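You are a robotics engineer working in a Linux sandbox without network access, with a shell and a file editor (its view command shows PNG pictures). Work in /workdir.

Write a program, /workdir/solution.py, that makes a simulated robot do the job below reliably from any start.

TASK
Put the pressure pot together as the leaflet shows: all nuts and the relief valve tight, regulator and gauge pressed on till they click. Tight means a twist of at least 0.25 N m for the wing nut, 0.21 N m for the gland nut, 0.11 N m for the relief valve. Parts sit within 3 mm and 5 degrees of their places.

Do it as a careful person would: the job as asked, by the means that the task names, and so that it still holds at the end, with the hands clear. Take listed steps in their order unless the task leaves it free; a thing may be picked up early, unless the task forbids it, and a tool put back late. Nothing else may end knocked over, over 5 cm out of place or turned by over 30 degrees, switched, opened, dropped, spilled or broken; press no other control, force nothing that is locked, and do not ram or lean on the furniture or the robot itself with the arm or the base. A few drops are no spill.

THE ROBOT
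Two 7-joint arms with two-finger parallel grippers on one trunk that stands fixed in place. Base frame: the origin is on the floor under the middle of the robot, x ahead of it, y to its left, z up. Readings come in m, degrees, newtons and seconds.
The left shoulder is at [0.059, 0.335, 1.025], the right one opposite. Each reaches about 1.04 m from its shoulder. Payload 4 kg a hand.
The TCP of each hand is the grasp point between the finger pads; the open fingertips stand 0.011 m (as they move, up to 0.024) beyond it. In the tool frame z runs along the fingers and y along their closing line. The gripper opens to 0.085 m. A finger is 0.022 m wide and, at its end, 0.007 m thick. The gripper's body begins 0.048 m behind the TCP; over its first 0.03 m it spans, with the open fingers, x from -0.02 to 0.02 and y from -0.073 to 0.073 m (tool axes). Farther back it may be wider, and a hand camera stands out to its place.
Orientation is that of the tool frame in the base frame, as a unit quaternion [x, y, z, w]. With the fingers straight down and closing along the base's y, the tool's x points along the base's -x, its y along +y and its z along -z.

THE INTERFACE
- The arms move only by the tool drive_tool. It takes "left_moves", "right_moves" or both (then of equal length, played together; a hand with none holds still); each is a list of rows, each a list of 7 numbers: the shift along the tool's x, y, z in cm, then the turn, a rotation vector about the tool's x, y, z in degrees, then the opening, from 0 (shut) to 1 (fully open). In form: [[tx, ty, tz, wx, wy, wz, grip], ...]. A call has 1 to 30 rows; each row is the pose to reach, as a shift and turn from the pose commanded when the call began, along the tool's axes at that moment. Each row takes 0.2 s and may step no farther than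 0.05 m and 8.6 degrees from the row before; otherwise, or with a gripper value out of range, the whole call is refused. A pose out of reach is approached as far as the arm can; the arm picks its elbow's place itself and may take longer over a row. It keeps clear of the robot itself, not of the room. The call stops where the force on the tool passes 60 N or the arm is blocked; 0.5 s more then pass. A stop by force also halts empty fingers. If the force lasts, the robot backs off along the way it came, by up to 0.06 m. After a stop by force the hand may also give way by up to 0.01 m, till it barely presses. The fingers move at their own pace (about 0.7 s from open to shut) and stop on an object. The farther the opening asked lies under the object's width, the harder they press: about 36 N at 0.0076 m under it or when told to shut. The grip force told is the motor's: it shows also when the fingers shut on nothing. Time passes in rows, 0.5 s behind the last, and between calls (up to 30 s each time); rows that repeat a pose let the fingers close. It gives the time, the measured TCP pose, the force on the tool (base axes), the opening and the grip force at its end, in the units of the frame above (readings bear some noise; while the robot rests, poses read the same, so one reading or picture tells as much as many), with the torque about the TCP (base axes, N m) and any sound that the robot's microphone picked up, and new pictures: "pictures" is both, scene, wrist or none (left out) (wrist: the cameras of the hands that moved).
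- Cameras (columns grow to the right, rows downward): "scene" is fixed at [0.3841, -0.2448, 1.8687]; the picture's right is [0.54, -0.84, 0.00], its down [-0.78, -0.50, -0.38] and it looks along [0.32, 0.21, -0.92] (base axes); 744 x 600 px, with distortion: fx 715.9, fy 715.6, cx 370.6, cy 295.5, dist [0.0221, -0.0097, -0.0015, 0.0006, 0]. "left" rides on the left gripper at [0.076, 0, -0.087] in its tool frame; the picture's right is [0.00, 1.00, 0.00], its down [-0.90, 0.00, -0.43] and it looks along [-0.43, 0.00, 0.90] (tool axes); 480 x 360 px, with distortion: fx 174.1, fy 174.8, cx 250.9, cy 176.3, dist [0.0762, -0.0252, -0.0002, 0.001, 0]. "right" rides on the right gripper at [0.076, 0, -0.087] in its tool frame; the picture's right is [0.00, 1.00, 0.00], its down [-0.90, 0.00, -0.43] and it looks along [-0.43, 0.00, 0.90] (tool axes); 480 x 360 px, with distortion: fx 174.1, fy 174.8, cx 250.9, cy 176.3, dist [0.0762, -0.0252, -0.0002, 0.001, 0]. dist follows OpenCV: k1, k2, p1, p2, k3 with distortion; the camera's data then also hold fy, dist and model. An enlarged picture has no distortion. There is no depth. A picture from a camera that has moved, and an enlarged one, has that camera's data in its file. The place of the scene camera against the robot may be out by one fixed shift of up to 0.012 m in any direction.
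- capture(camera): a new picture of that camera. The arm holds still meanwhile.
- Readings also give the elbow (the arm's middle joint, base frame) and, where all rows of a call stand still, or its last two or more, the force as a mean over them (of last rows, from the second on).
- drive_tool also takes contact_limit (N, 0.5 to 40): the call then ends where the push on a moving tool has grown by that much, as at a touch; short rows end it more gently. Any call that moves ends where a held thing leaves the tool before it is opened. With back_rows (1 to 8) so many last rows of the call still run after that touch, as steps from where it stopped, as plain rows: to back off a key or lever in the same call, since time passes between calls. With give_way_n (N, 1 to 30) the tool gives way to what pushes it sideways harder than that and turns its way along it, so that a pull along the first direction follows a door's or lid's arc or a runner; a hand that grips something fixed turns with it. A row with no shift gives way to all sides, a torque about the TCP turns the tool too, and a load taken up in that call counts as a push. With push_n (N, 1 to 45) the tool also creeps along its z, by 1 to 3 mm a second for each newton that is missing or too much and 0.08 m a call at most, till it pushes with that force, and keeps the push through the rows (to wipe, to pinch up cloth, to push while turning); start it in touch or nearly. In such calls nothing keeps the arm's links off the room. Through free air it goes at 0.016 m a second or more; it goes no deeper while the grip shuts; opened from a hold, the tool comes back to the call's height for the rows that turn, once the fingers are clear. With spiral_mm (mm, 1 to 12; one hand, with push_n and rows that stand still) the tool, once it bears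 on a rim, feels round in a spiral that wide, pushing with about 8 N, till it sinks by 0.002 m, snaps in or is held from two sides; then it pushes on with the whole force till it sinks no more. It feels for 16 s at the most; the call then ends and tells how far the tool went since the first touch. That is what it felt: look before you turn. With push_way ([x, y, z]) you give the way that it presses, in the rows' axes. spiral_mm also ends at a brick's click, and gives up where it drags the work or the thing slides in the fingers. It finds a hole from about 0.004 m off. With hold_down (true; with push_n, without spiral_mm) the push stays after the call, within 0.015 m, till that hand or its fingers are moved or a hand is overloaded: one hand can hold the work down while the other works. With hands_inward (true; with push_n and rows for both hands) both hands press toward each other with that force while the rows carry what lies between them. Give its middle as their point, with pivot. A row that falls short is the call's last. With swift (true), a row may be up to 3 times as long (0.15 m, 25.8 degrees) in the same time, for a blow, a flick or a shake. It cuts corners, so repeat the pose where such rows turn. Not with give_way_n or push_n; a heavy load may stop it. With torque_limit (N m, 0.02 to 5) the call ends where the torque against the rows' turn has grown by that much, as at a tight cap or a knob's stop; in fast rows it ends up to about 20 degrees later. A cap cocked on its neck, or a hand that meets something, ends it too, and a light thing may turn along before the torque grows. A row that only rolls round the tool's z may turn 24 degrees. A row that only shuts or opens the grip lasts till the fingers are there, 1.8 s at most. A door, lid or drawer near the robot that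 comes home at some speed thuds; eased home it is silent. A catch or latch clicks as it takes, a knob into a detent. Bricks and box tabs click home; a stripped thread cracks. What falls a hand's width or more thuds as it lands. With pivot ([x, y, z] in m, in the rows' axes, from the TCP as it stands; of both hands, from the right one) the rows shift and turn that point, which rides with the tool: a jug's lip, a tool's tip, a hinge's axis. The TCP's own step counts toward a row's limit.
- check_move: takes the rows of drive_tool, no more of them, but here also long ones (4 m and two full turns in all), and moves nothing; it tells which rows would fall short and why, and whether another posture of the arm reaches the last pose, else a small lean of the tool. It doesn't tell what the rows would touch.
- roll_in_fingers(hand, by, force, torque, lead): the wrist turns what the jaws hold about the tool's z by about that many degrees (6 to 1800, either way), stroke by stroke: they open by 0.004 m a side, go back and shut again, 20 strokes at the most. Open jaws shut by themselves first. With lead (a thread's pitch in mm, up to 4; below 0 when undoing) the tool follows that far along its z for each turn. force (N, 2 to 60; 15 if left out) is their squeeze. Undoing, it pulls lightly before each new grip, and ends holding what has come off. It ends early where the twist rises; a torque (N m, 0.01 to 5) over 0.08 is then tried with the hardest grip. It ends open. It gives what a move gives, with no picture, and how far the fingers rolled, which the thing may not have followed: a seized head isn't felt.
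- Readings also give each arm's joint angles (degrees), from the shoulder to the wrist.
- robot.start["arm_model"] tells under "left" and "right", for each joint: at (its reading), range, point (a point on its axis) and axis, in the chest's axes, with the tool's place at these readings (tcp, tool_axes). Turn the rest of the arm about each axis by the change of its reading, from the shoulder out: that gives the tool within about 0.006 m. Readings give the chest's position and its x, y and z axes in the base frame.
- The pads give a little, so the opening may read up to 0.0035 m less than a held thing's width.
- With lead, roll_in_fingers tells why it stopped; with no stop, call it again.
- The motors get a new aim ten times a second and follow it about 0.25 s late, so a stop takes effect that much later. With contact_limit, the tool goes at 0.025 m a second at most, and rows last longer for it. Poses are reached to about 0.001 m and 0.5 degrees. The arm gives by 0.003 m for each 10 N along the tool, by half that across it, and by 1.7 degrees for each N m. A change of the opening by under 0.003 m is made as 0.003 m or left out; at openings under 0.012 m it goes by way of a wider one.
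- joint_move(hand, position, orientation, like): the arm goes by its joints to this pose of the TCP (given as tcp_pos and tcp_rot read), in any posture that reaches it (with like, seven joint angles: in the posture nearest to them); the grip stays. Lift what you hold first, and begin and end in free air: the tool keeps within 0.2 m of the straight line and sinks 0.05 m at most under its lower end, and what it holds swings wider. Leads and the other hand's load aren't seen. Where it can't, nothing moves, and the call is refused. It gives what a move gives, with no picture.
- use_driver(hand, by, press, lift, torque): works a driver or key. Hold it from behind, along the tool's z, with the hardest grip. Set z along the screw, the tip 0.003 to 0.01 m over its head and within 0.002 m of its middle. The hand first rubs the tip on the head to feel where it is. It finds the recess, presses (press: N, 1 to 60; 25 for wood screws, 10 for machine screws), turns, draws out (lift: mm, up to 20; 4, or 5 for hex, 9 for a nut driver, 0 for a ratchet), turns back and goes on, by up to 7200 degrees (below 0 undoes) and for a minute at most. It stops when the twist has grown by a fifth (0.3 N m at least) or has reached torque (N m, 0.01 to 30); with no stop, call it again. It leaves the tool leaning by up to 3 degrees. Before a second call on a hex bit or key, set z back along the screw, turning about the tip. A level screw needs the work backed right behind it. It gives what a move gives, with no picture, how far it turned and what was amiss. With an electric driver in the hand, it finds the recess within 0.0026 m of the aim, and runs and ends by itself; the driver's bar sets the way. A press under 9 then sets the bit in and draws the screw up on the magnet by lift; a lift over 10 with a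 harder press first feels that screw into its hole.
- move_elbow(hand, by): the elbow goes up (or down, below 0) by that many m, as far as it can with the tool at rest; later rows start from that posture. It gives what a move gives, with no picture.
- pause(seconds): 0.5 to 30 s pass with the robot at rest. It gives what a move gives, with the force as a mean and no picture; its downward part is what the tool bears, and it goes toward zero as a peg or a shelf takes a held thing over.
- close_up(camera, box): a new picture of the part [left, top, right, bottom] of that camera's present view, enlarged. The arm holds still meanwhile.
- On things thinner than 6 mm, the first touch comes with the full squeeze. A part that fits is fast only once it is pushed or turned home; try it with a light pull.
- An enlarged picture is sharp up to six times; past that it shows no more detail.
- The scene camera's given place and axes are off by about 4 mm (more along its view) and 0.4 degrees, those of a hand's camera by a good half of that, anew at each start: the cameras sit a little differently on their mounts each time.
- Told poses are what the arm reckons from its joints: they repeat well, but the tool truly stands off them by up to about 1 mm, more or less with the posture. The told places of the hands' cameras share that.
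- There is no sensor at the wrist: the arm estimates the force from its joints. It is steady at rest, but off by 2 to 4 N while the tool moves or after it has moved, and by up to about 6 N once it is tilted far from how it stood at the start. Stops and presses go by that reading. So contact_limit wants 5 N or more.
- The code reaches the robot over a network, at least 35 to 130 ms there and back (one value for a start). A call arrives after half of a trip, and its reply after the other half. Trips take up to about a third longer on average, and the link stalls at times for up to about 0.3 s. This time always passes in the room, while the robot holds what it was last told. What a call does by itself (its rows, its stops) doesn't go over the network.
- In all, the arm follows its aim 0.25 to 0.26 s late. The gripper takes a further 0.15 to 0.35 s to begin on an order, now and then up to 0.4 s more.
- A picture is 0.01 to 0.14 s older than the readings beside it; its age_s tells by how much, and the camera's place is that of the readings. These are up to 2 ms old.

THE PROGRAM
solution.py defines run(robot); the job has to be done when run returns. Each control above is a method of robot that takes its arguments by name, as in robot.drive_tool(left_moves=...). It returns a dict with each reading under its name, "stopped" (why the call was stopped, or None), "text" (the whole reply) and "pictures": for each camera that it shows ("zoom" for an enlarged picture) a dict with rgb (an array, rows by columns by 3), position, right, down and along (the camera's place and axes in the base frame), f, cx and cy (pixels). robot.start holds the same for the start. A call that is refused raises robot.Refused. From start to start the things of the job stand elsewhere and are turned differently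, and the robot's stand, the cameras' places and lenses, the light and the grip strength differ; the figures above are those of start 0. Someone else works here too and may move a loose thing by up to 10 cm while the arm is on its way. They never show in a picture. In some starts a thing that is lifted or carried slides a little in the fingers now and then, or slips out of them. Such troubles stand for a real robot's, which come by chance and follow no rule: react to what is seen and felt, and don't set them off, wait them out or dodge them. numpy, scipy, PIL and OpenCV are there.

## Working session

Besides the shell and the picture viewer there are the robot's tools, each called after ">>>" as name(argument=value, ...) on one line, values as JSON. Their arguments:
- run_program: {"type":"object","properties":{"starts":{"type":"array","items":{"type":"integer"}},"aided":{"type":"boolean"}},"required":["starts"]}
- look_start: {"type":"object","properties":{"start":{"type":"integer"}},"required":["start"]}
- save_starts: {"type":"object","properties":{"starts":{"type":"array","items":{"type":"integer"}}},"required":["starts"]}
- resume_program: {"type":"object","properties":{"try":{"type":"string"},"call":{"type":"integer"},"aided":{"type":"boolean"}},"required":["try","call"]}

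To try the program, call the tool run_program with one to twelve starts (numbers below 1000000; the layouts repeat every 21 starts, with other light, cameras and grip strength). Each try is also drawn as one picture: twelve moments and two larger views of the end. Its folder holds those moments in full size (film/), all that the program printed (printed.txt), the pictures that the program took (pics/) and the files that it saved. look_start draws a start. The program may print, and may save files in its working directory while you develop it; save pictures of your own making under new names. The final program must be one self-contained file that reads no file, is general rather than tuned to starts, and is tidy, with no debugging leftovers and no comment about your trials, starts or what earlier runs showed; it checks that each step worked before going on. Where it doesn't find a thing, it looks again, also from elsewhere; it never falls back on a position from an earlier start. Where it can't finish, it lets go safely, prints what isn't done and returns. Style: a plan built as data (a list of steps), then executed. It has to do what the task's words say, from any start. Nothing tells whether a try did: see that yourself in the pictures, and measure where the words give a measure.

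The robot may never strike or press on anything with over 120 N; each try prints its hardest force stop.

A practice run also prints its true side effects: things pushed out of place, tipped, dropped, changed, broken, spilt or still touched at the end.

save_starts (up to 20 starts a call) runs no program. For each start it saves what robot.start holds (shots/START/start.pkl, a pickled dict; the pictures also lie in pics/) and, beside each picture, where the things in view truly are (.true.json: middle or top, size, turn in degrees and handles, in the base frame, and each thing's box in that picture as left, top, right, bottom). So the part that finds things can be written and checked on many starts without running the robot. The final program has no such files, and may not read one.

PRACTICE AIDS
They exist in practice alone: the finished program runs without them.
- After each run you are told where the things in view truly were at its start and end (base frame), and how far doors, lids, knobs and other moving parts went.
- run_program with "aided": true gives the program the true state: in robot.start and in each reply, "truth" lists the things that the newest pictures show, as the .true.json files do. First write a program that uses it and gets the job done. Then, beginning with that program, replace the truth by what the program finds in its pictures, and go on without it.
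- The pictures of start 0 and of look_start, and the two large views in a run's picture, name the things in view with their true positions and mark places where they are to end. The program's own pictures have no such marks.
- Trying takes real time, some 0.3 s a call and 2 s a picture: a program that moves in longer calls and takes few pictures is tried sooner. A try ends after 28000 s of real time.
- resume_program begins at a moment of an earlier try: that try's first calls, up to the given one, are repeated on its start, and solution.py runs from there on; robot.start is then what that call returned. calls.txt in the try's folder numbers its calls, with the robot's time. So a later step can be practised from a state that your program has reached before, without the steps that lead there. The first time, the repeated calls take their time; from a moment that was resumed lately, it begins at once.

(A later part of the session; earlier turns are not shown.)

>>> run_program(starts=[224,225,226,227,228,229,230,231,232,233,234,235])

```text
start 224: the program ran to its end; ended at 1565 s after 944 calls; force stops 0; side effects: none; picture: runs/057_start224/film.png
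truly, at the start (base frame, m): pressure pot middle [0.761, 0.02, 0.803], turned -77.0 degrees; pot liner middle [0.796, -0.203, 0.787], turned -115.0 degrees; lid gasket middle [0.761, -0.416, 0.754], turned -108.0 degrees; pot lid middle [0.766, 0.27, 0.757], turned -73.0 degrees; pick-up tube middle [0.587, 0.42, 0.824], turned -93.0 degrees; clamp washer middle [0.554, -0.191, 0.758], turned -94.0 degrees; clamp washer middle [0.549, -0.256, 0.758], turned -94.0 degrees; clamp washer middle [0.544, -0.321, 0.758], turned -94.0 degrees; wing nut middle [0.609, -0.196, 0.758], turned -94.0 degrees; wing nut middle [0.604, -0.26, 0.758], turned -94.0 degrees; wing nut middle [0.599, -0.325, 0.758], turned -94.0 degrees; gland nut middle [0.583, 0.357, 0.756], turned -93.0 degrees; relief valve middle [0.58, 0.305, 0.766], turned -93.0 degrees; air regulator middle [0.578, 0.256, 0.777], turned -93.0 degrees; air gauge middle [0.574, 0.19, 0.766], turned -93.0 degrees; nut board middle [0.577, -0.258, 0.748], turned -94.0 degrees
truly, at the end (base frame, m): pressure pot middle [0.562, -0.036, 0.803], turned -112.0 degrees; pot liner middle [0.561, -0.034, 0.792], turned -139.0 degrees; lid gasket middle [0.561, -0.035, 0.842], turned -85.0 degrees; pot lid middle [0.562, -0.036, 0.861], turned -112.0 degrees; pick-up tube middle [0.562, -0.036, 0.832], turned -160.0 degrees; clamp washer middle [0.639, -0.068, 0.852], turned -133.0 degrees; clamp washer middle [0.551, 0.047, 0.852], turned 130.0 degrees; clamp washer middle [0.496, -0.086, 0.852], turned -102.0 degrees; wing nut middle [0.638, -0.067, 0.864], turned 150.0 degrees; wing nut middle [0.55, 0.047, 0.864], turned -97.0 degrees; wing nut middle [0.496, -0.087, 0.864], turned -151.0 degrees; gland nut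 middle [0.562, -0.036, 0.878], turned -121.0 degrees; relief valve middle [0.52, -0.019, 0.876], turned -100.0 degrees; air regulator middle [0.601, -0.004, 0.887], turned -111.0 degrees; air gauge middle [0.57, -0.08, 0.876], turned -113.0 degrees; fittings block middle [0.58, 0.3, 0.762], turned -93.0 degrees
the pressure pot is put together

start 225: the program ran to its end; ended at 1739 s after 1097 calls; force stops 0; side effects: none; picture: runs/057_start225/film.png
truly, at the start (base frame, m): pressure pot middle [0.68, -0.006, 0.803], turned -96.0 degrees; pot liner middle [0.746, -0.206, 0.787], turned -100.0 degrees; lid gasket middle [0.757, -0.421, 0.754], turned -120.0 degrees; pot lid middle [0.753, 0.296, 0.757], turned -83.0 degrees; pick-up tube middle [0.583, 0.384, 0.824], turned -96.0 degrees; clamp washer middle [0.54, -0.199, 0.758], turned -85.0 degrees; clamp washer middle [0.545, -0.264, 0.758], turned -85.0 degrees; clamp washer middle [0.55, -0.329, 0.758], turned -85.0 degrees; wing nut middle [0.595, -0.195, 0.758], turned -85.0 degrees; wing nut middle [0.6, -0.259, 0.758], turned -85.0 degrees; wing nut middle [0.605, -0.324, 0.758], turned -85.0 degrees; gland nut middle [0.576, 0.321, 0.756], turned -96.0 degrees; relief valve middle [0.571, 0.27, 0.766], turned -96.0 degrees; air regulator middle [0.565, 0.221, 0.777], turned -96.0 degrees; air gauge middle [0.558, 0.155, 0.766], turned -96.0 degrees; fittings block middle [0.57, 0.265, 0.762], turned -96.0 degrees
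truly, at the end (base frame, m): pressure pot middle [0.532, 0.01, 0.803], turned -159.0 degrees; pot liner middle [0.531, 0.01, 0.792], turned -108.0 degrees; lid gasket middle [0.531, 0.011, 0.842], turned -159.0 degrees; pot lid middle [0.532, 0.011, 0.861], turned -159.0 degrees; pick-up tube middle [0.532, 0.011, 0.832], turned -150.0 degrees; clamp washer middle [0.562, -0.067, 0.852], turned -142.0 degrees; clamp washer middle [0.583, 0.075, 0.852], turned -128.0 degrees; clamp washer middle [0.45, 0.022, 0.852], turned -122.0 degrees; wing nut middle [0.562, -0.067, 0.864], turned 106.0 degrees; wing nut middle [0.583, 0.075, 0.864], turned -101.0 degrees; wing nut middle [0.449, 0.023, 0.864], turned -110.0 degrees; gland nut middle [0.532, 0.011, 0.878], turned -128.0 degrees; relief valve middle [0.515, 0.054, 0.876], turned -150.0 degrees; air regulator middle [0.582, 0.005, 0.887], turned -157.0 degrees; air gauge middle [0.505, -0.026, 0.876], turned -159.0 degrees; fittings block middle [0.57, 0.265, 0.762], turned -96.0 degrees
trouble: the wing nut slid in the fingers
the pressure pot is put together

start 226: the program ran to its end; ended at 1611 s after 1014 calls; force stops 0; side effects: none; picture: runs/057_start226/film.png
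truly, at the start (base frame, m): pressure pot middle [0.714, -0.023, 0.803], turned -95.0 degrees; pot liner middle [0.743, -0.218, 0.787], turned -87.0 degrees; lid gasket middle [0.758, -0.423, 0.754], turned -73.0 degrees; pot lid middle [0.799, 0.267, 0.757], turned -91.0 degrees; pick-up tube middle [0.57, 0.37, 0.824], turned -81.0 degrees; clamp washer middle [0.559, -0.184, 0.758], turned -96.0 degrees; clamp washer middle [0.552, -0.249, 0.758], turned -96.0 degrees; clamp washer middle [0.545, -0.314, 0.758], turned -96.0 degrees; wing nut middle [0.614, -0.19, 0.758], turned -96.0 degrees; wing nut middle [0.606, -0.255, 0.758], turned -96.0 degrees; wing nut middle [0.599, -0.32, 0.758], turned -96.0 degrees; gland nut middle [0.581, 0.308, 0.756], turned -81.0 degrees; relief valve middle [0.589, 0.257, 0.766], turned -81.0 degrees; air regulator middle [0.597, 0.209, 0.777], turned -81.0 degrees; air gauge middle [0.607, 0.143, 0.766], turned -81.0 degrees; nut board middle [0.58, -0.252, 0.748], turned -96.0 degrees
truly, at the end (base frame, m): pressure pot middle [0.562, 0.009, 0.803], turned -125.0 degrees; pot liner middle [0.561, 0.008, 0.792], turned -122.0 degrees; lid gasket middle [0.561, 0.009, 0.842], turned -78.0 degrees; pot lid middle [0.562, 0.009, 0.861], turned -125.0 degrees; pick-up tube middle [0.562, 0.009, 0.832], turned -116.0 degrees; clamp washer middle [0.629, -0.039, 0.852], turned -113.0 degrees; clamp washer middle [0.569, 0.091, 0.852], turned -97.0 degrees; clamp washer middle [0.486, -0.025, 0.852], turned -105.0 degrees; wing nut middle [0.629, -0.039, 0.864], turned 144.0 degrees; wing nut middle [0.569, 0.092, 0.864], turned -65.0 degrees; wing nut middle [0.486, -0.026, 0.864], turned -122.0 degrees; gland nut middle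 [0.562, 0.009, 0.878], turned -6.0 degrees; relief valve middle [0.525, 0.036, 0.876], turned -41.0 degrees; air regulator middle [0.608, 0.032, 0.887], turned -123.0 degrees; air gauge middle [0.56, -0.036, 0.876], turned -127.0 degrees; fittings block middle [0.59, 0.252, 0.762], turned -81.0 degrees
the pressure pot is put together

start 227: the program ran to its end; ended at 1610 s after 955 calls; force stops 0; side effects: none; picture: runs/057_start227/film.png
truly, at the start (base frame, m): pressure pot middle [0.764, 0.017, 0.803], turned -93.0 degrees; pot liner middle [0.869, -0.199, 0.787], turned -75.0 degrees; lid gasket middle [0.748, -0.393, 0.754], turned -87.0 degrees; pot lid middle [0.764, 0.289, 0.757], turned -104.0 degrees; pick-up tube middle [0.584, 0.376, 0.824], turned -90.0 degrees; clamp washer middle [0.543, -0.2, 0.758], turned -83.0 degrees; clamp washer middle [0.551, -0.264, 0.758], turned -83.0 degrees; clamp washer middle [0.56, -0.329, 0.758], turned -83.0 degrees; wing nut middle [0.598, -0.193, 0.758], turned -83.0 degrees; wing nut middle [0.606, -0.257, 0.758], turned -83.0 degrees; wing nut middle [0.614, -0.322, 0.758], turned -83.0 degrees; gland nut middle [0.583, 0.313, 0.756], turned -90.0 degrees; relief valve middle [0.583, 0.261, 0.766], turned -90.0 degrees; air regulator middle [0.583, 0.213, 0.777], turned -90.0 degrees; air gauge middle [0.583, 0.146, 0.766], turned -90.0 degrees; nut board middle [0.579, -0.261, 0.748], turned -83.0 degrees
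truly, at the end (base frame, m): pressure pot middle [0.559, -0.01, 0.803], turned -126.0 degrees; pot liner middle [0.56, -0.009, 0.792], turned -84.0 degrees; lid gasket middle [0.558, -0.01, 0.842], turned -92.0 degrees; pot lid middle [0.56, -0.011, 0.861], turned -126.0 degrees; pick-up tube middle [0.559, -0.011, 0.832], turned -126.0 degrees; clamp washer middle [0.627, -0.058, 0.852], turned -106.0 degrees; clamp washer middle [0.567, 0.073, 0.852], turned -92.0 degrees; clamp washer middle [0.483, -0.044, 0.852], turned -83.0 degrees; wing nut middle [0.627, -0.058, 0.864], turned 160.0 degrees; wing nut middle [0.568, 0.073, 0.864], turned -125.0 degrees; wing nut middle [0.484, -0.044, 0.864], turned 32.0 degrees; gland nut middle [0.56, -0.011, 0.878], turned -14.0 degrees; relief valve middle [0.522, 0.016, 0.876], turned -36.0 degrees; air regulator middle [0.605, 0.011, 0.887], turned -125.0 degrees; air gauge middle [0.557, -0.055, 0.876], turned -127.0 degrees; fittings block middle [0.583, 0.256, 0.762], turned -90.0 degrees
the pressure pot is put together

start 228: the program ran to its end; ended at 1658 s after 1008 calls; force stops 0; side effects: none; picture: runs/057_start228/film.png
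truly, at the start (base frame, m): pressure pot middle [0.68, -0.018, 0.803], turned -82.0 degrees; pot liner middle [0.755, -0.213, 0.787], turned -85.0 degrees; lid gasket middle [0.827, -0.379, 0.754], turned -85.0 degrees; pot lid middle [0.826, 0.257, 0.757], turned -85.0 degrees; pick-up tube middle [0.595, 0.432, 0.824], turned -75.0 degrees; clamp washer middle [0.558, -0.212, 0.758], turned -84.0 degrees; clamp washer middle [0.564, -0.277, 0.758], turned -84.0 degrees; clamp washer middle [0.571, -0.342, 0.758], turned -84.0 degrees; wing nut middle [0.612, -0.207, 0.758], turned -84.0 degrees; wing nut middle [0.619, -0.271, 0.758], turned -84.0 degrees; wing nut middle [0.626, -0.336, 0.758], turned -84.0 degrees; gland nut middle [0.611, 0.371, 0.756], turned -75.0 degrees; relief valve middle [0.625, 0.321, 0.766], turned -75.0 degrees; air regulator middle [0.637, 0.274, 0.777], turned -75.0 degrees; air gauge middle [0.655, 0.21, 0.766], turned -75.0 degrees; nut board middle [0.592, -0.274, 0.748], turned -84.0 degrees
truly, at the end (base frame, m): pressure pot middle [0.579, -0.022, 0.803], turned -125.0 degrees; pot liner middle [0.578, -0.022, 0.792], turned -180.0 degrees; lid gasket middle [0.579, -0.021, 0.842], turned -152.0 degrees; pot lid middle [0.58, -0.023, 0.861], turned -125.0 degrees; pick-up tube middle [0.579, -0.022, 0.832], turned -139.0 degrees; clamp washer middle [0.647, -0.069, 0.852], turned -122.0 degrees; clamp washer middle [0.586, 0.061, 0.852], turned 125.0 degrees; clamp washer middle [0.505, -0.057, 0.852], turned -101.0 degrees; wing nut middle [0.648, -0.069, 0.864], turned 142.0 degrees; wing nut middle [0.586, 0.061, 0.864], turned -100.0 degrees; wing nut middle [0.504, -0.057, 0.864], turned 22.0 degrees; gland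 nut middle [0.58, -0.023, 0.878], turned -14.0 degrees; relief valve middle [0.542, 0.004, 0.876], turned -34.0 degrees; air regulator middle [0.625, 0.0, 0.887], turned -124.0 degrees; air gauge middle [0.578, -0.068, 0.876], turned -125.0 degrees; fittings block middle [0.626, 0.316, 0.762], turned -75.0 degrees
the pressure pot is put together

start 229: the program ran to its end; ended at 1668 s after 1044 calls; force stops 0; side effects: none; picture: runs/057_start229/film.png
truly, at the start (base frame, m): pressure pot middle [0.763, -0.016, 0.803], turned -101.0 degrees; pot liner middle [0.765, -0.219, 0.787], turned -87.0 degrees; lid gasket middle [0.806, -0.386, 0.754], turned -86.0 degrees; pot lid middle [0.757, 0.216, 0.757], turned -93.0 degrees; pick-up tube middle [0.604, 0.43, 0.824], turned -95.0 degrees; clamp washer middle [0.587, -0.193, 0.758], turned -88.0 degrees; clamp washer middle [0.59, -0.258, 0.758], turned -88.0 degrees; clamp washer middle [0.592, -0.323, 0.758], turned -88.0 degrees; wing nut middle [0.642, -0.191, 0.758], turned -88.0 degrees; wing nut middle [0.645, -0.256, 0.758], turned -88.0 degrees; wing nut middle [0.647, -0.321, 0.758], turned -88.0 degrees; gland nut middle [0.599, 0.367, 0.756], turned -95.0 degrees; relief valve middle [0.595, 0.315, 0.766], turned -95.0 degrees; air regulator middle [0.591, 0.267, 0.777], turned -95.0 degrees; air gauge middle [0.586, 0.201, 0.766], turned -95.0 degrees; nut board middle [0.618, -0.257, 0.748], turned -88.0 degrees
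truly, at the end (base frame, m): pressure pot middle [0.585, -0.005, 0.803], turned -127.0 degrees; pot liner middle [0.585, -0.005, 0.792], turned -19.0 degrees; lid gasket middle [0.585, -0.004, 0.842], turned -139.0 degrees; pot lid middle [0.585, -0.006, 0.861], turned -127.0 degrees; pick-up tube middle [0.585, -0.006, 0.832], turned -147.0 degrees; clamp washer middle [0.652, -0.055, 0.852], turned -98.0 degrees; clamp washer middle [0.596, 0.077, 0.852], turned 80.0 degrees; clamp washer middle [0.509, -0.036, 0.852], turned -85.0 degrees; wing nut middle [0.651, -0.055, 0.864], turned 162.0 degrees; wing nut middle [0.596, 0.078, 0.864], turned -74.0 degrees; wing nut middle [0.509, -0.037, 0.864], turned 34.0 degrees; gland nut middle [0.585, -0.006, 0.878], turned -110.0 degrees; relief valve middle [0.549, 0.022, 0.876], turned -117.0 degrees; air regulator middle [0.631, 0.015, 0.887], turned -125.0 degrees; air gauge middle [0.581, -0.051, 0.876], turned -127.0 degrees; fittings block middle [0.595, 0.31, 0.762], turned -95.0 degrees
trouble: the washer slid in the fingers
the pressure pot is put together

start 230: the program ran to its end; ended at 1609 s after 986 calls; force stops 0; side effects: none; picture: runs/057_start230/film.png
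truly, at the start (base frame, m): pressure pot middle [0.695, -0.003, 0.803], turned -82.0 degrees; pot liner middle [0.818, -0.215, 0.787], turned -93.0 degrees; lid gasket middle [0.817, -0.414, 0.754], turned -78.0 degrees; pot lid middle [0.762, 0.263, 0.757], turned -79.0 degrees; pick-up tube middle [0.585, 0.429, 0.824], turned -88.0 degrees; clamp washer middle [0.551, -0.207, 0.758], turned -88.0 degrees; clamp washer middle [0.554, -0.272, 0.758], turned -88.0 degrees; clamp washer middle [0.556, -0.337, 0.758], turned -88.0 degrees; wing nut middle [0.606, -0.205, 0.758], turned -88.0 degrees; wing nut middle [0.609, -0.27, 0.758], turned -88.0 degrees; wing nut middle [0.611, -0.335, 0.758], turned -88.0 degrees; gland nut middle [0.587, 0.366, 0.756], turned -88.0 degrees; relief valve middle [0.589, 0.314, 0.766], turned -88.0 degrees; air regulator middle [0.59, 0.265, 0.777], turned -88.0 degrees; air gauge middle [0.592, 0.199, 0.766], turned -88.0 degrees; nut board middle [0.582, -0.271, 0.748], turned -88.0 degrees
truly, at the end (base frame, m): pressure pot middle [0.563, -0.021, 0.803], turned -126.0 degrees; pot liner middle [0.562, -0.02, 0.792], turned -101.0 degrees; lid gasket middle [0.563, -0.02, 0.842], turned -174.0 degrees; pot lid middle [0.564, -0.021, 0.861], turned -127.0 degrees; pick-up tube middle [0.564, -0.021, 0.832], turned -155.0 degrees; clamp washer middle [0.631, -0.07, 0.852], turned -127.0 degrees; clamp washer middle [0.573, 0.062, 0.852], turned 118.0 degrees; clamp washer middle [0.488, -0.053, 0.852], turned -110.0 degrees; wing nut middle [0.63, -0.07, 0.864], turned -58.0 degrees; wing nut middle [0.572, 0.062, 0.864], turned -79.0 degrees; wing nut middle [0.487, -0.054, 0.864], turned 31.0 degrees; gland nut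 middle [0.564, -0.021, 0.878], turned -27.0 degrees; relief valve middle [0.527, 0.006, 0.876], turned -35.0 degrees; air regulator middle [0.609, 0.0, 0.887], turned -126.0 degrees; air gauge middle [0.56, -0.066, 0.876], turned -127.0 degrees; fittings block middle [0.589, 0.309, 0.762], turned -88.0 degrees
trouble: the wing nut isn't where it was
the pressure pot is put together

start 231: the program ran to its end; ended at 1840 s after 1128 calls; force stops 0; side effects: none; picture: runs/057_start231/film.png
truly, at the start (base frame, m): pressure pot middle [0.706, -0.014, 0.803], turned -100.0 degrees; pot liner middle [0.755, -0.214, 0.787], turned -103.0 degrees; lid gasket middle [0.812, -0.411, 0.754], turned -69.0 degrees; pot lid middle [0.787, 0.264, 0.757], turned -114.0 degrees; pick-up tube middle [0.569, 0.38, 0.824], turned -90.0 degrees; clamp washer middle [0.554, -0.224, 0.758], turned -83.0 degrees; clamp washer middle [0.561, -0.289, 0.758], turned -83.0 degrees; clamp washer middle [0.568, -0.354, 0.758], turned -83.0 degrees; wing nut middle [0.608, -0.218, 0.758], turned -83.0 degrees; wing nut middle [0.616, -0.283, 0.758], turned -83.0 degrees; wing nut middle [0.623, -0.347, 0.758], turned -83.0 degrees; gland nut middle [0.569, 0.317, 0.756], turned -90.0 degrees; relief valve middle [0.569, 0.265, 0.766], turned -90.0 degrees; air regulator middle [0.568, 0.217, 0.777], turned -90.0 degrees; air gauge middle [0.568, 0.15, 0.766], turned -90.0 degrees; fittings block middle [0.569, 0.26, 0.762], turned -90.0 degrees
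truly, at the end (base frame, m): pressure pot middle [0.573, 0.002, 0.803], turned -138.0 degrees; pot liner middle [0.572, 0.003, 0.792], turned -73.0 degrees; lid gasket middle [0.573, 0.003, 0.842], turned -147.0 degrees; pot lid middle [0.573, 0.002, 0.861], turned -138.0 degrees; pick-up tube middle [0.574, 0.002, 0.832], turned -123.0 degrees; clamp washer middle [0.629, -0.06, 0.852], turned -104.0 degrees; clamp washer middle [0.6, 0.081, 0.852], turned 142.0 degrees; clamp washer middle [0.492, -0.014, 0.852], turned -91.0 degrees; wing nut middle [0.629, -0.06, 0.864], turned 151.0 degrees; wing nut middle [0.599, 0.081, 0.864], turned 89.0 degrees; wing nut middle [0.492, -0.015, 0.864], turned 53.0 degrees; gland nut middle [0.573, 0.002, 0.878], turned 3.0 degrees; relief valve middle [0.543, 0.036, 0.876], turned -49.0 degrees; air regulator middle [0.622, 0.013, 0.887], turned -138.0 degrees; air gauge middle [0.561, -0.041, 0.876], turned -139.0 degrees; fittings block middle [0.569, 0.26, 0.762], turned -90.0 degrees
trouble: the lid slipped out of the fingers
trouble: the regulator slid in the fingers
trouble: the regulator slid in the fingers
the pressure pot is put together

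start 232: the program ran to its end; ended at 1652 s after 1031 calls; force stops 0; side effects: none; picture: runs/057_start232/film.png
truly, at the start (base frame, m): pressure pot middle [0.672, -0.01, 0.803], turned -75.0 degrees; pot liner middle [0.815, -0.222, 0.787], turned -91.0 degrees; lid gasket middle [0.789, -0.395, 0.754], turned -97.0 degrees; pot lid middle [0.779, 0.258, 0.757], turned -88.0 degrees; pick-up tube middle [0.626, 0.429, 0.824], turned -94.0 degrees; clamp washer middle [0.557, -0.217, 0.758], turned -80.0 degrees; clamp washer middle [0.569, -0.281, 0.758], turned -80.0 degrees; clamp washer middle [0.581, -0.345, 0.758], turned -80.0 degrees; wing nut middle [0.612, -0.207, 0.758], turned -80.0 degrees; wing nut middle [0.623, -0.271, 0.758], turned -80.0 degrees; wing nut middle [0.635, -0.335, 0.758], turned -80.0 degrees; gland nut middle [0.622, 0.366, 0.756], turned -94.0 degrees; relief valve middle [0.618, 0.314, 0.766], turned -94.0 degrees; air regulator middle [0.615, 0.266, 0.777], turned -94.0 degrees; air gauge middle [0.611, 0.199, 0.766], turned -94.0 degrees; nut board middle [0.597, -0.276, 0.748], turned -80.0 degrees
truly, at the end (base frame, m): pressure pot middle [0.58, -0.015, 0.803], turned -117.0 degrees; pot liner middle [0.581, -0.015, 0.792], turned -135.0 degrees; lid gasket middle [0.58, -0.015, 0.842], turned -125.0 degrees; pot lid middle [0.58, -0.015, 0.861], turned -117.0 degrees; pick-up tube middle [0.58, -0.015, 0.832], turned -151.0 degrees; clamp washer middle [0.654, -0.054, 0.852], turned -108.0 degrees; clamp washer middle [0.577, 0.068, 0.852], turned -71.0 degrees; clamp washer middle [0.511, -0.06, 0.852], turned -87.0 degrees; wing nut middle [0.654, -0.053, 0.864], turned 158.0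 degrees; wing nut middle [0.576, 0.067, 0.864], turned 57.0 degrees; wing nut middle [0.511, -0.061, 0.864], turned -163.0 degrees; gland nut middle [0.58, -0.015, 0.878], turned -115.0 degrees; relief valve middle [0.54, 0.006, 0.876], turned -106.0 degrees; air regulator middle [0.622, 0.013, 0.887], turned -116.0 degrees; air gauge middle [0.584, -0.06, 0.876], turned -117.0 degrees; fittings block middle [0.618, 0.309, 0.762], turned -94.0 degrees
trouble: the wing nut isn't where it was
the pressure pot is put together

start 233: the program ran to its end; ended at 1594 s after 955 calls; force stops 0; side effects: none; picture: runs/057_start233/film.png
truly, at the start (base frame, m): pressure pot middle [0.684, -0.013, 0.803], turned -80.0 degrees; pot liner middle [0.776, -0.209, 0.787], turned -93.0 degrees; lid gasket middle [0.811, -0.389, 0.754], turned -100.0 degrees; pot lid middle [0.774, 0.227, 0.757], turned -79.0 degrees; pick-up tube middle [0.598, 0.385, 0.824], turned -104.0 degrees; clamp washer middle [0.555, -0.216, 0.758], turned -98.0 degrees; clamp washer middle [0.546, -0.281, 0.758], turned -98.0 degrees; clamp washer middle [0.537, -0.345, 0.758], turned -98.0 degrees; wing nut middle [0.609, -0.224, 0.758], turned -98.0 degrees; wing nut middle [0.6, -0.288, 0.758], turned -98.0 degrees; wing nut middle [0.591, -0.353, 0.758], turned -98.0 degrees; gland nut middle [0.583, 0.324, 0.756], turned -104.0 degrees; relief valve middle [0.571, 0.274, 0.766], turned -104.0 degrees; air regulator middle [0.559, 0.226, 0.777], turned -104.0 degrees; air gauge middle [0.543, 0.162, 0.766], turned -104.0 degrees; nut board middle [0.574, -0.285, 0.748], turned -98.0 degrees
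truly, at the end (base frame, m): pressure pot middle [0.575, -0.004, 0.803], turned -129.0 degrees; pot liner middle [0.574, -0.005, 0.792], turned -58.0 degrees; lid gasket middle [0.574, -0.004, 0.842], turned -169.0 degrees; pot lid middle [0.575, -0.004, 0.861], turned -129.0 degrees; pick-up tube middle [0.575, -0.004, 0.832], turned -158.0 degrees; clamp washer middle [0.64, -0.057, 0.852], turned -134.0 degrees; clamp washer middle [0.588, 0.078, 0.852], turned -113.0 degrees; clamp washer middle [0.498, -0.034, 0.852], turned -120.0 degrees; wing nut middle [0.64, -0.056, 0.864], turned 137.0 degrees; wing nut middle [0.588, 0.078, 0.864], turned -106.0 degrees; wing nut middle [0.498, -0.034, 0.864], turned -150.0 degrees; gland nut middle [0.575, -0.004, 0.878], turned -137.0 degrees; relief valve middle [0.54, 0.025, 0.876], turned -128.0 degrees; air regulator middle [0.622, 0.016, 0.887], turned -128.0 degrees; air gauge middle [0.57, -0.049, 0.876], turned -129.0 degrees; fittings block middle [0.569, 0.269, 0.762], turned -104.0 degrees
the pressure pot is put together

start 234: the program ran to its end; ended at 1888 s after 1156 calls; force stops 0; side effects: none; picture: runs/057_start234/film.png
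truly, at the start (base frame, m): pressure pot middle [0.68, 0.002, 0.803], turned -86.0 degrees; pot liner middle [0.784, -0.181, 0.787], turned -91.0 degrees; lid gasket middle [0.773, -0.396, 0.754], turned -89.0 degrees; pot lid middle [0.773, 0.281, 0.757], turned -106.0 degrees; pick-up tube middle [0.587, 0.424, 0.824], turned -93.0 degrees; clamp washer middle [0.581, -0.189, 0.758], turned -85.0 degrees; clamp washer middle [0.587, -0.254, 0.758], turned -85.0 degrees; clamp washer middle [0.592, -0.319, 0.758], turned -85.0 degrees; wing nut middle [0.636, -0.185, 0.758], turned -85.0 degrees; wing nut middle [0.642, -0.249, 0.758], turned -85.0 degrees; wing nut middle [0.647, -0.314, 0.758], turned -85.0 degrees; gland nut middle [0.584, 0.361, 0.756], turned -93.0 degrees; relief valve middle [0.581, 0.309, 0.766], turned -93.0 degrees; air regulator middle [0.579, 0.261, 0.777], turned -93.0 degrees; air gauge middle [0.575, 0.194, 0.766], turned -93.0 degrees; fittings block middle [0.581, 0.304, 0.762], turned -93.0 degrees
truly, at the end (base frame, m): pressure pot middle [0.576, -0.002, 0.803], turned -110.0 degrees; pot liner middle [0.577, -0.001, 0.792], turned -116.0 degrees; lid gasket middle [0.575, -0.002, 0.842], turned -94.0 degrees; pot lid middle [0.577, -0.002, 0.861], turned -110.0 degrees; pick-up tube middle [0.576, -0.002, 0.832], turned -143.0 degrees; clamp washer middle [0.655, -0.031, 0.852], turned -53.0 degrees; clamp washer middle [0.563, 0.08, 0.852], turned -80.0 degrees; clamp washer middle [0.513, -0.055, 0.852], turned -89.0 degrees; wing nut middle [0.654, -0.031, 0.864], turned 166.0 degrees; wing nut middle [0.562, 0.079, 0.864], turned -76.0 degrees; wing nut middle [0.513, -0.056, 0.864], turned 46.0 degrees; gland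 nut middle [0.577, -0.002, 0.878], turned -109.0 degrees; relief valve middle [0.533, 0.014, 0.876], turned -99.0 degrees; air regulator middle [0.614, 0.031, 0.887], turned -109.0 degrees; air gauge middle [0.586, -0.046, 0.876], turned -110.0 degrees; fittings block middle [0.581, 0.304, 0.762], turned -93.0 degrees
trouble: the washer slid in the fingers
trouble: the washer isn't where it was
trouble: the washer slid in the fingers
trouble: the wing nut slid in the fingers
trouble: the hand was stopped on its way
trouble: the gauge slipped out of the fingers
the pressure pot is put together

start 235: the program ran to its end; ended at 1665 s after 990 calls; force stops 0; side effects: none; picture: runs/057_start235/film.png
truly, at the start (base frame, m): pressure pot middle [0.679, -0.015, 0.803], turned -84.0 degrees; pot liner middle [0.783, -0.222, 0.787], turned -90.0 degrees; lid gasket middle [0.793, -0.406, 0.754], turned -92.0 degrees; pot lid middle [0.768, 0.297, 0.757], turned -83.0 degrees; pick-up tube middle [0.542, 0.419, 0.824], turned -81.0 degrees; clamp washer middle [0.587, -0.198, 0.758], turned -91.0 degrees; clamp washer middle [0.586, -0.263, 0.758], turned -91.0 degrees; clamp washer middle [0.586, -0.328, 0.758], turned -91.0 degrees; wing nut middle [0.642, -0.198, 0.758], turned -91.0 degrees; wing nut middle [0.641, -0.263, 0.758], turned -91.0 degrees; wing nut middle [0.641, -0.328, 0.758], turned -91.0 degrees; gland nut middle [0.552, 0.357, 0.756], turned -81.0 degrees; relief valve middle [0.56, 0.306, 0.766], turned -81.0 degrees; air regulator middle [0.567, 0.258, 0.777], turned -81.0 degrees; air gauge middle [0.577, 0.192, 0.766], turned -81.0 degrees; nut board middle [0.614, -0.263, 0.748], turned -91.0 degrees
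truly, at the end (base frame, m): pressure pot middle [0.56, -0.019, 0.803], turned -113.0 degrees; pot liner middle [0.56, -0.019, 0.792], turned -116.0 degrees; lid gasket middle [0.559, -0.019, 0.842], turned -131.0 degrees; pot lid middle [0.56, -0.019, 0.861], turned -113.0 degrees; pick-up tube middle [0.56, -0.019, 0.832], turned -133.0 degrees; clamp washer middle [0.637, -0.052, 0.852], turned -98.0 degrees; clamp washer middle [0.551, 0.063, 0.852], turned -100.0 degrees; clamp washer middle [0.494, -0.069, 0.852], turned -95.0 degrees; wing nut middle [0.637, -0.052, 0.864], turned 155.0 degrees; wing nut middle [0.55, 0.063, 0.864], turned -68.0 degrees; wing nut middle [0.494, -0.07, 0.864], turned -124.0 degrees; gland nut middle [0.56, -0.019, 0.878], turned -111.0 degrees; relief valve middle [0.518, -0.001, 0.876], turned -30.0 degrees; air regulator middle [0.6, 0.012, 0.887], turned -111.0 degrees; air gauge middle [0.568, -0.064, 0.876], turned -114.0 degrees; fittings block middle [0.56, 0.301, 0.762], turned -81.0 degrees
trouble: the gland nut slipped out of the fingers
trouble: the gauge slid in the fingers
the pressure pot is put together
```

```bash
cd /workdir; cmp solution.py runs/057_start235/solution.py && echo "same as tried"; grep -n "log(\|pickle\|open(\|truth" solution.py; awk 'length>120' solution.py | wc -l; grep -n "stopped on its way" -B8 solution.py | head -40; for s in 224 225 226 227 228 229 230 231 232 233 234 235; do echo "$s: $(tr '\n' ';' < runs/057_start$s/printed.txt)"; done; ls runs/057_start234/film
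```

```text
same as tried
290:        self.cues = [np.log(r + g + b + 40) / 2, (r - g) / (r + g + 30), (b - r) / (b + r + 30),
291:                     (g - b) / (g + b + 30), np.log(np.maximum(b - 0.4 * np.abs(r - b), 0) + 13) / 2]
0
759-            if len(poses) <= 21 or not going:
760-                return going
761-        return False
762-
763-    def go(self, goal, pace=0.035):
764-        """A move through free air."""
765-        if not self.move(goal, pace):
766-            self.check_hold()
767:            raise Trouble("the hand was stopped on its way")
224: the pressure pot is put together;
225: trouble: the wing nut slid in the fingers;the pressure pot is put together;
226: the pressure pot is put together;
227: the pressure pot is put together;
228: the pressure pot is put together;
229: trouble: the washer slid in the fingers;the pressure pot is put together;
230: trouble: the wing nut isn't where it was;the pressure pot is put together;
231: trouble: the lid slipped out of the fingers;trouble: the regulator slid in the fingers;trouble: the regulator slid in the fingers;the pressure pot is put together;
232: trouble: the wing nut isn't where it was;the pressure pot is put together;
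233: the pressure pot is put together;
234: trouble: the washer slid in the fingers;trouble: the washer isn't where it was;trouble: the washer slid in the fingers;trouble: the wing nut slid in the fingers;trouble: the hand was stopped on its way;trouble: the gauge slipped out of the fingers;the pressure pot is put together;
235: trouble: the gland nut slipped out of the fingers;trouble: the gauge slid in the fingers;the pressure pot is put together;
00_0s.png
01_53s.png
02_109s.png
03_176s.png
04_277s.png
05_456s.png
06_629s.png
07_822s.png
08_1021s.png
09_1268s.png
10_1564s.png
11_1888s.png
```

View /workdir/runs/057_start234/film.png

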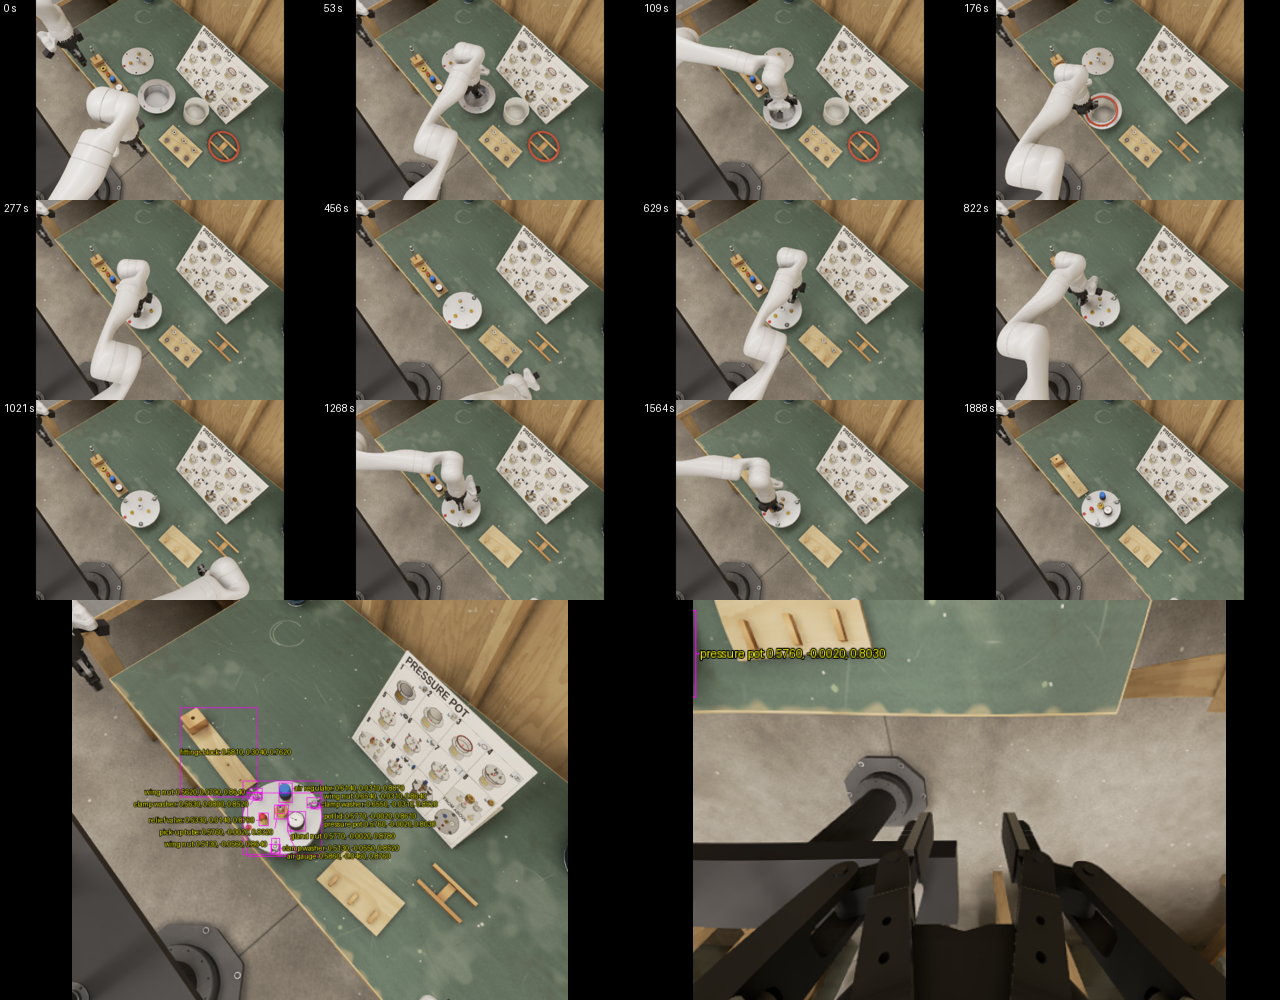

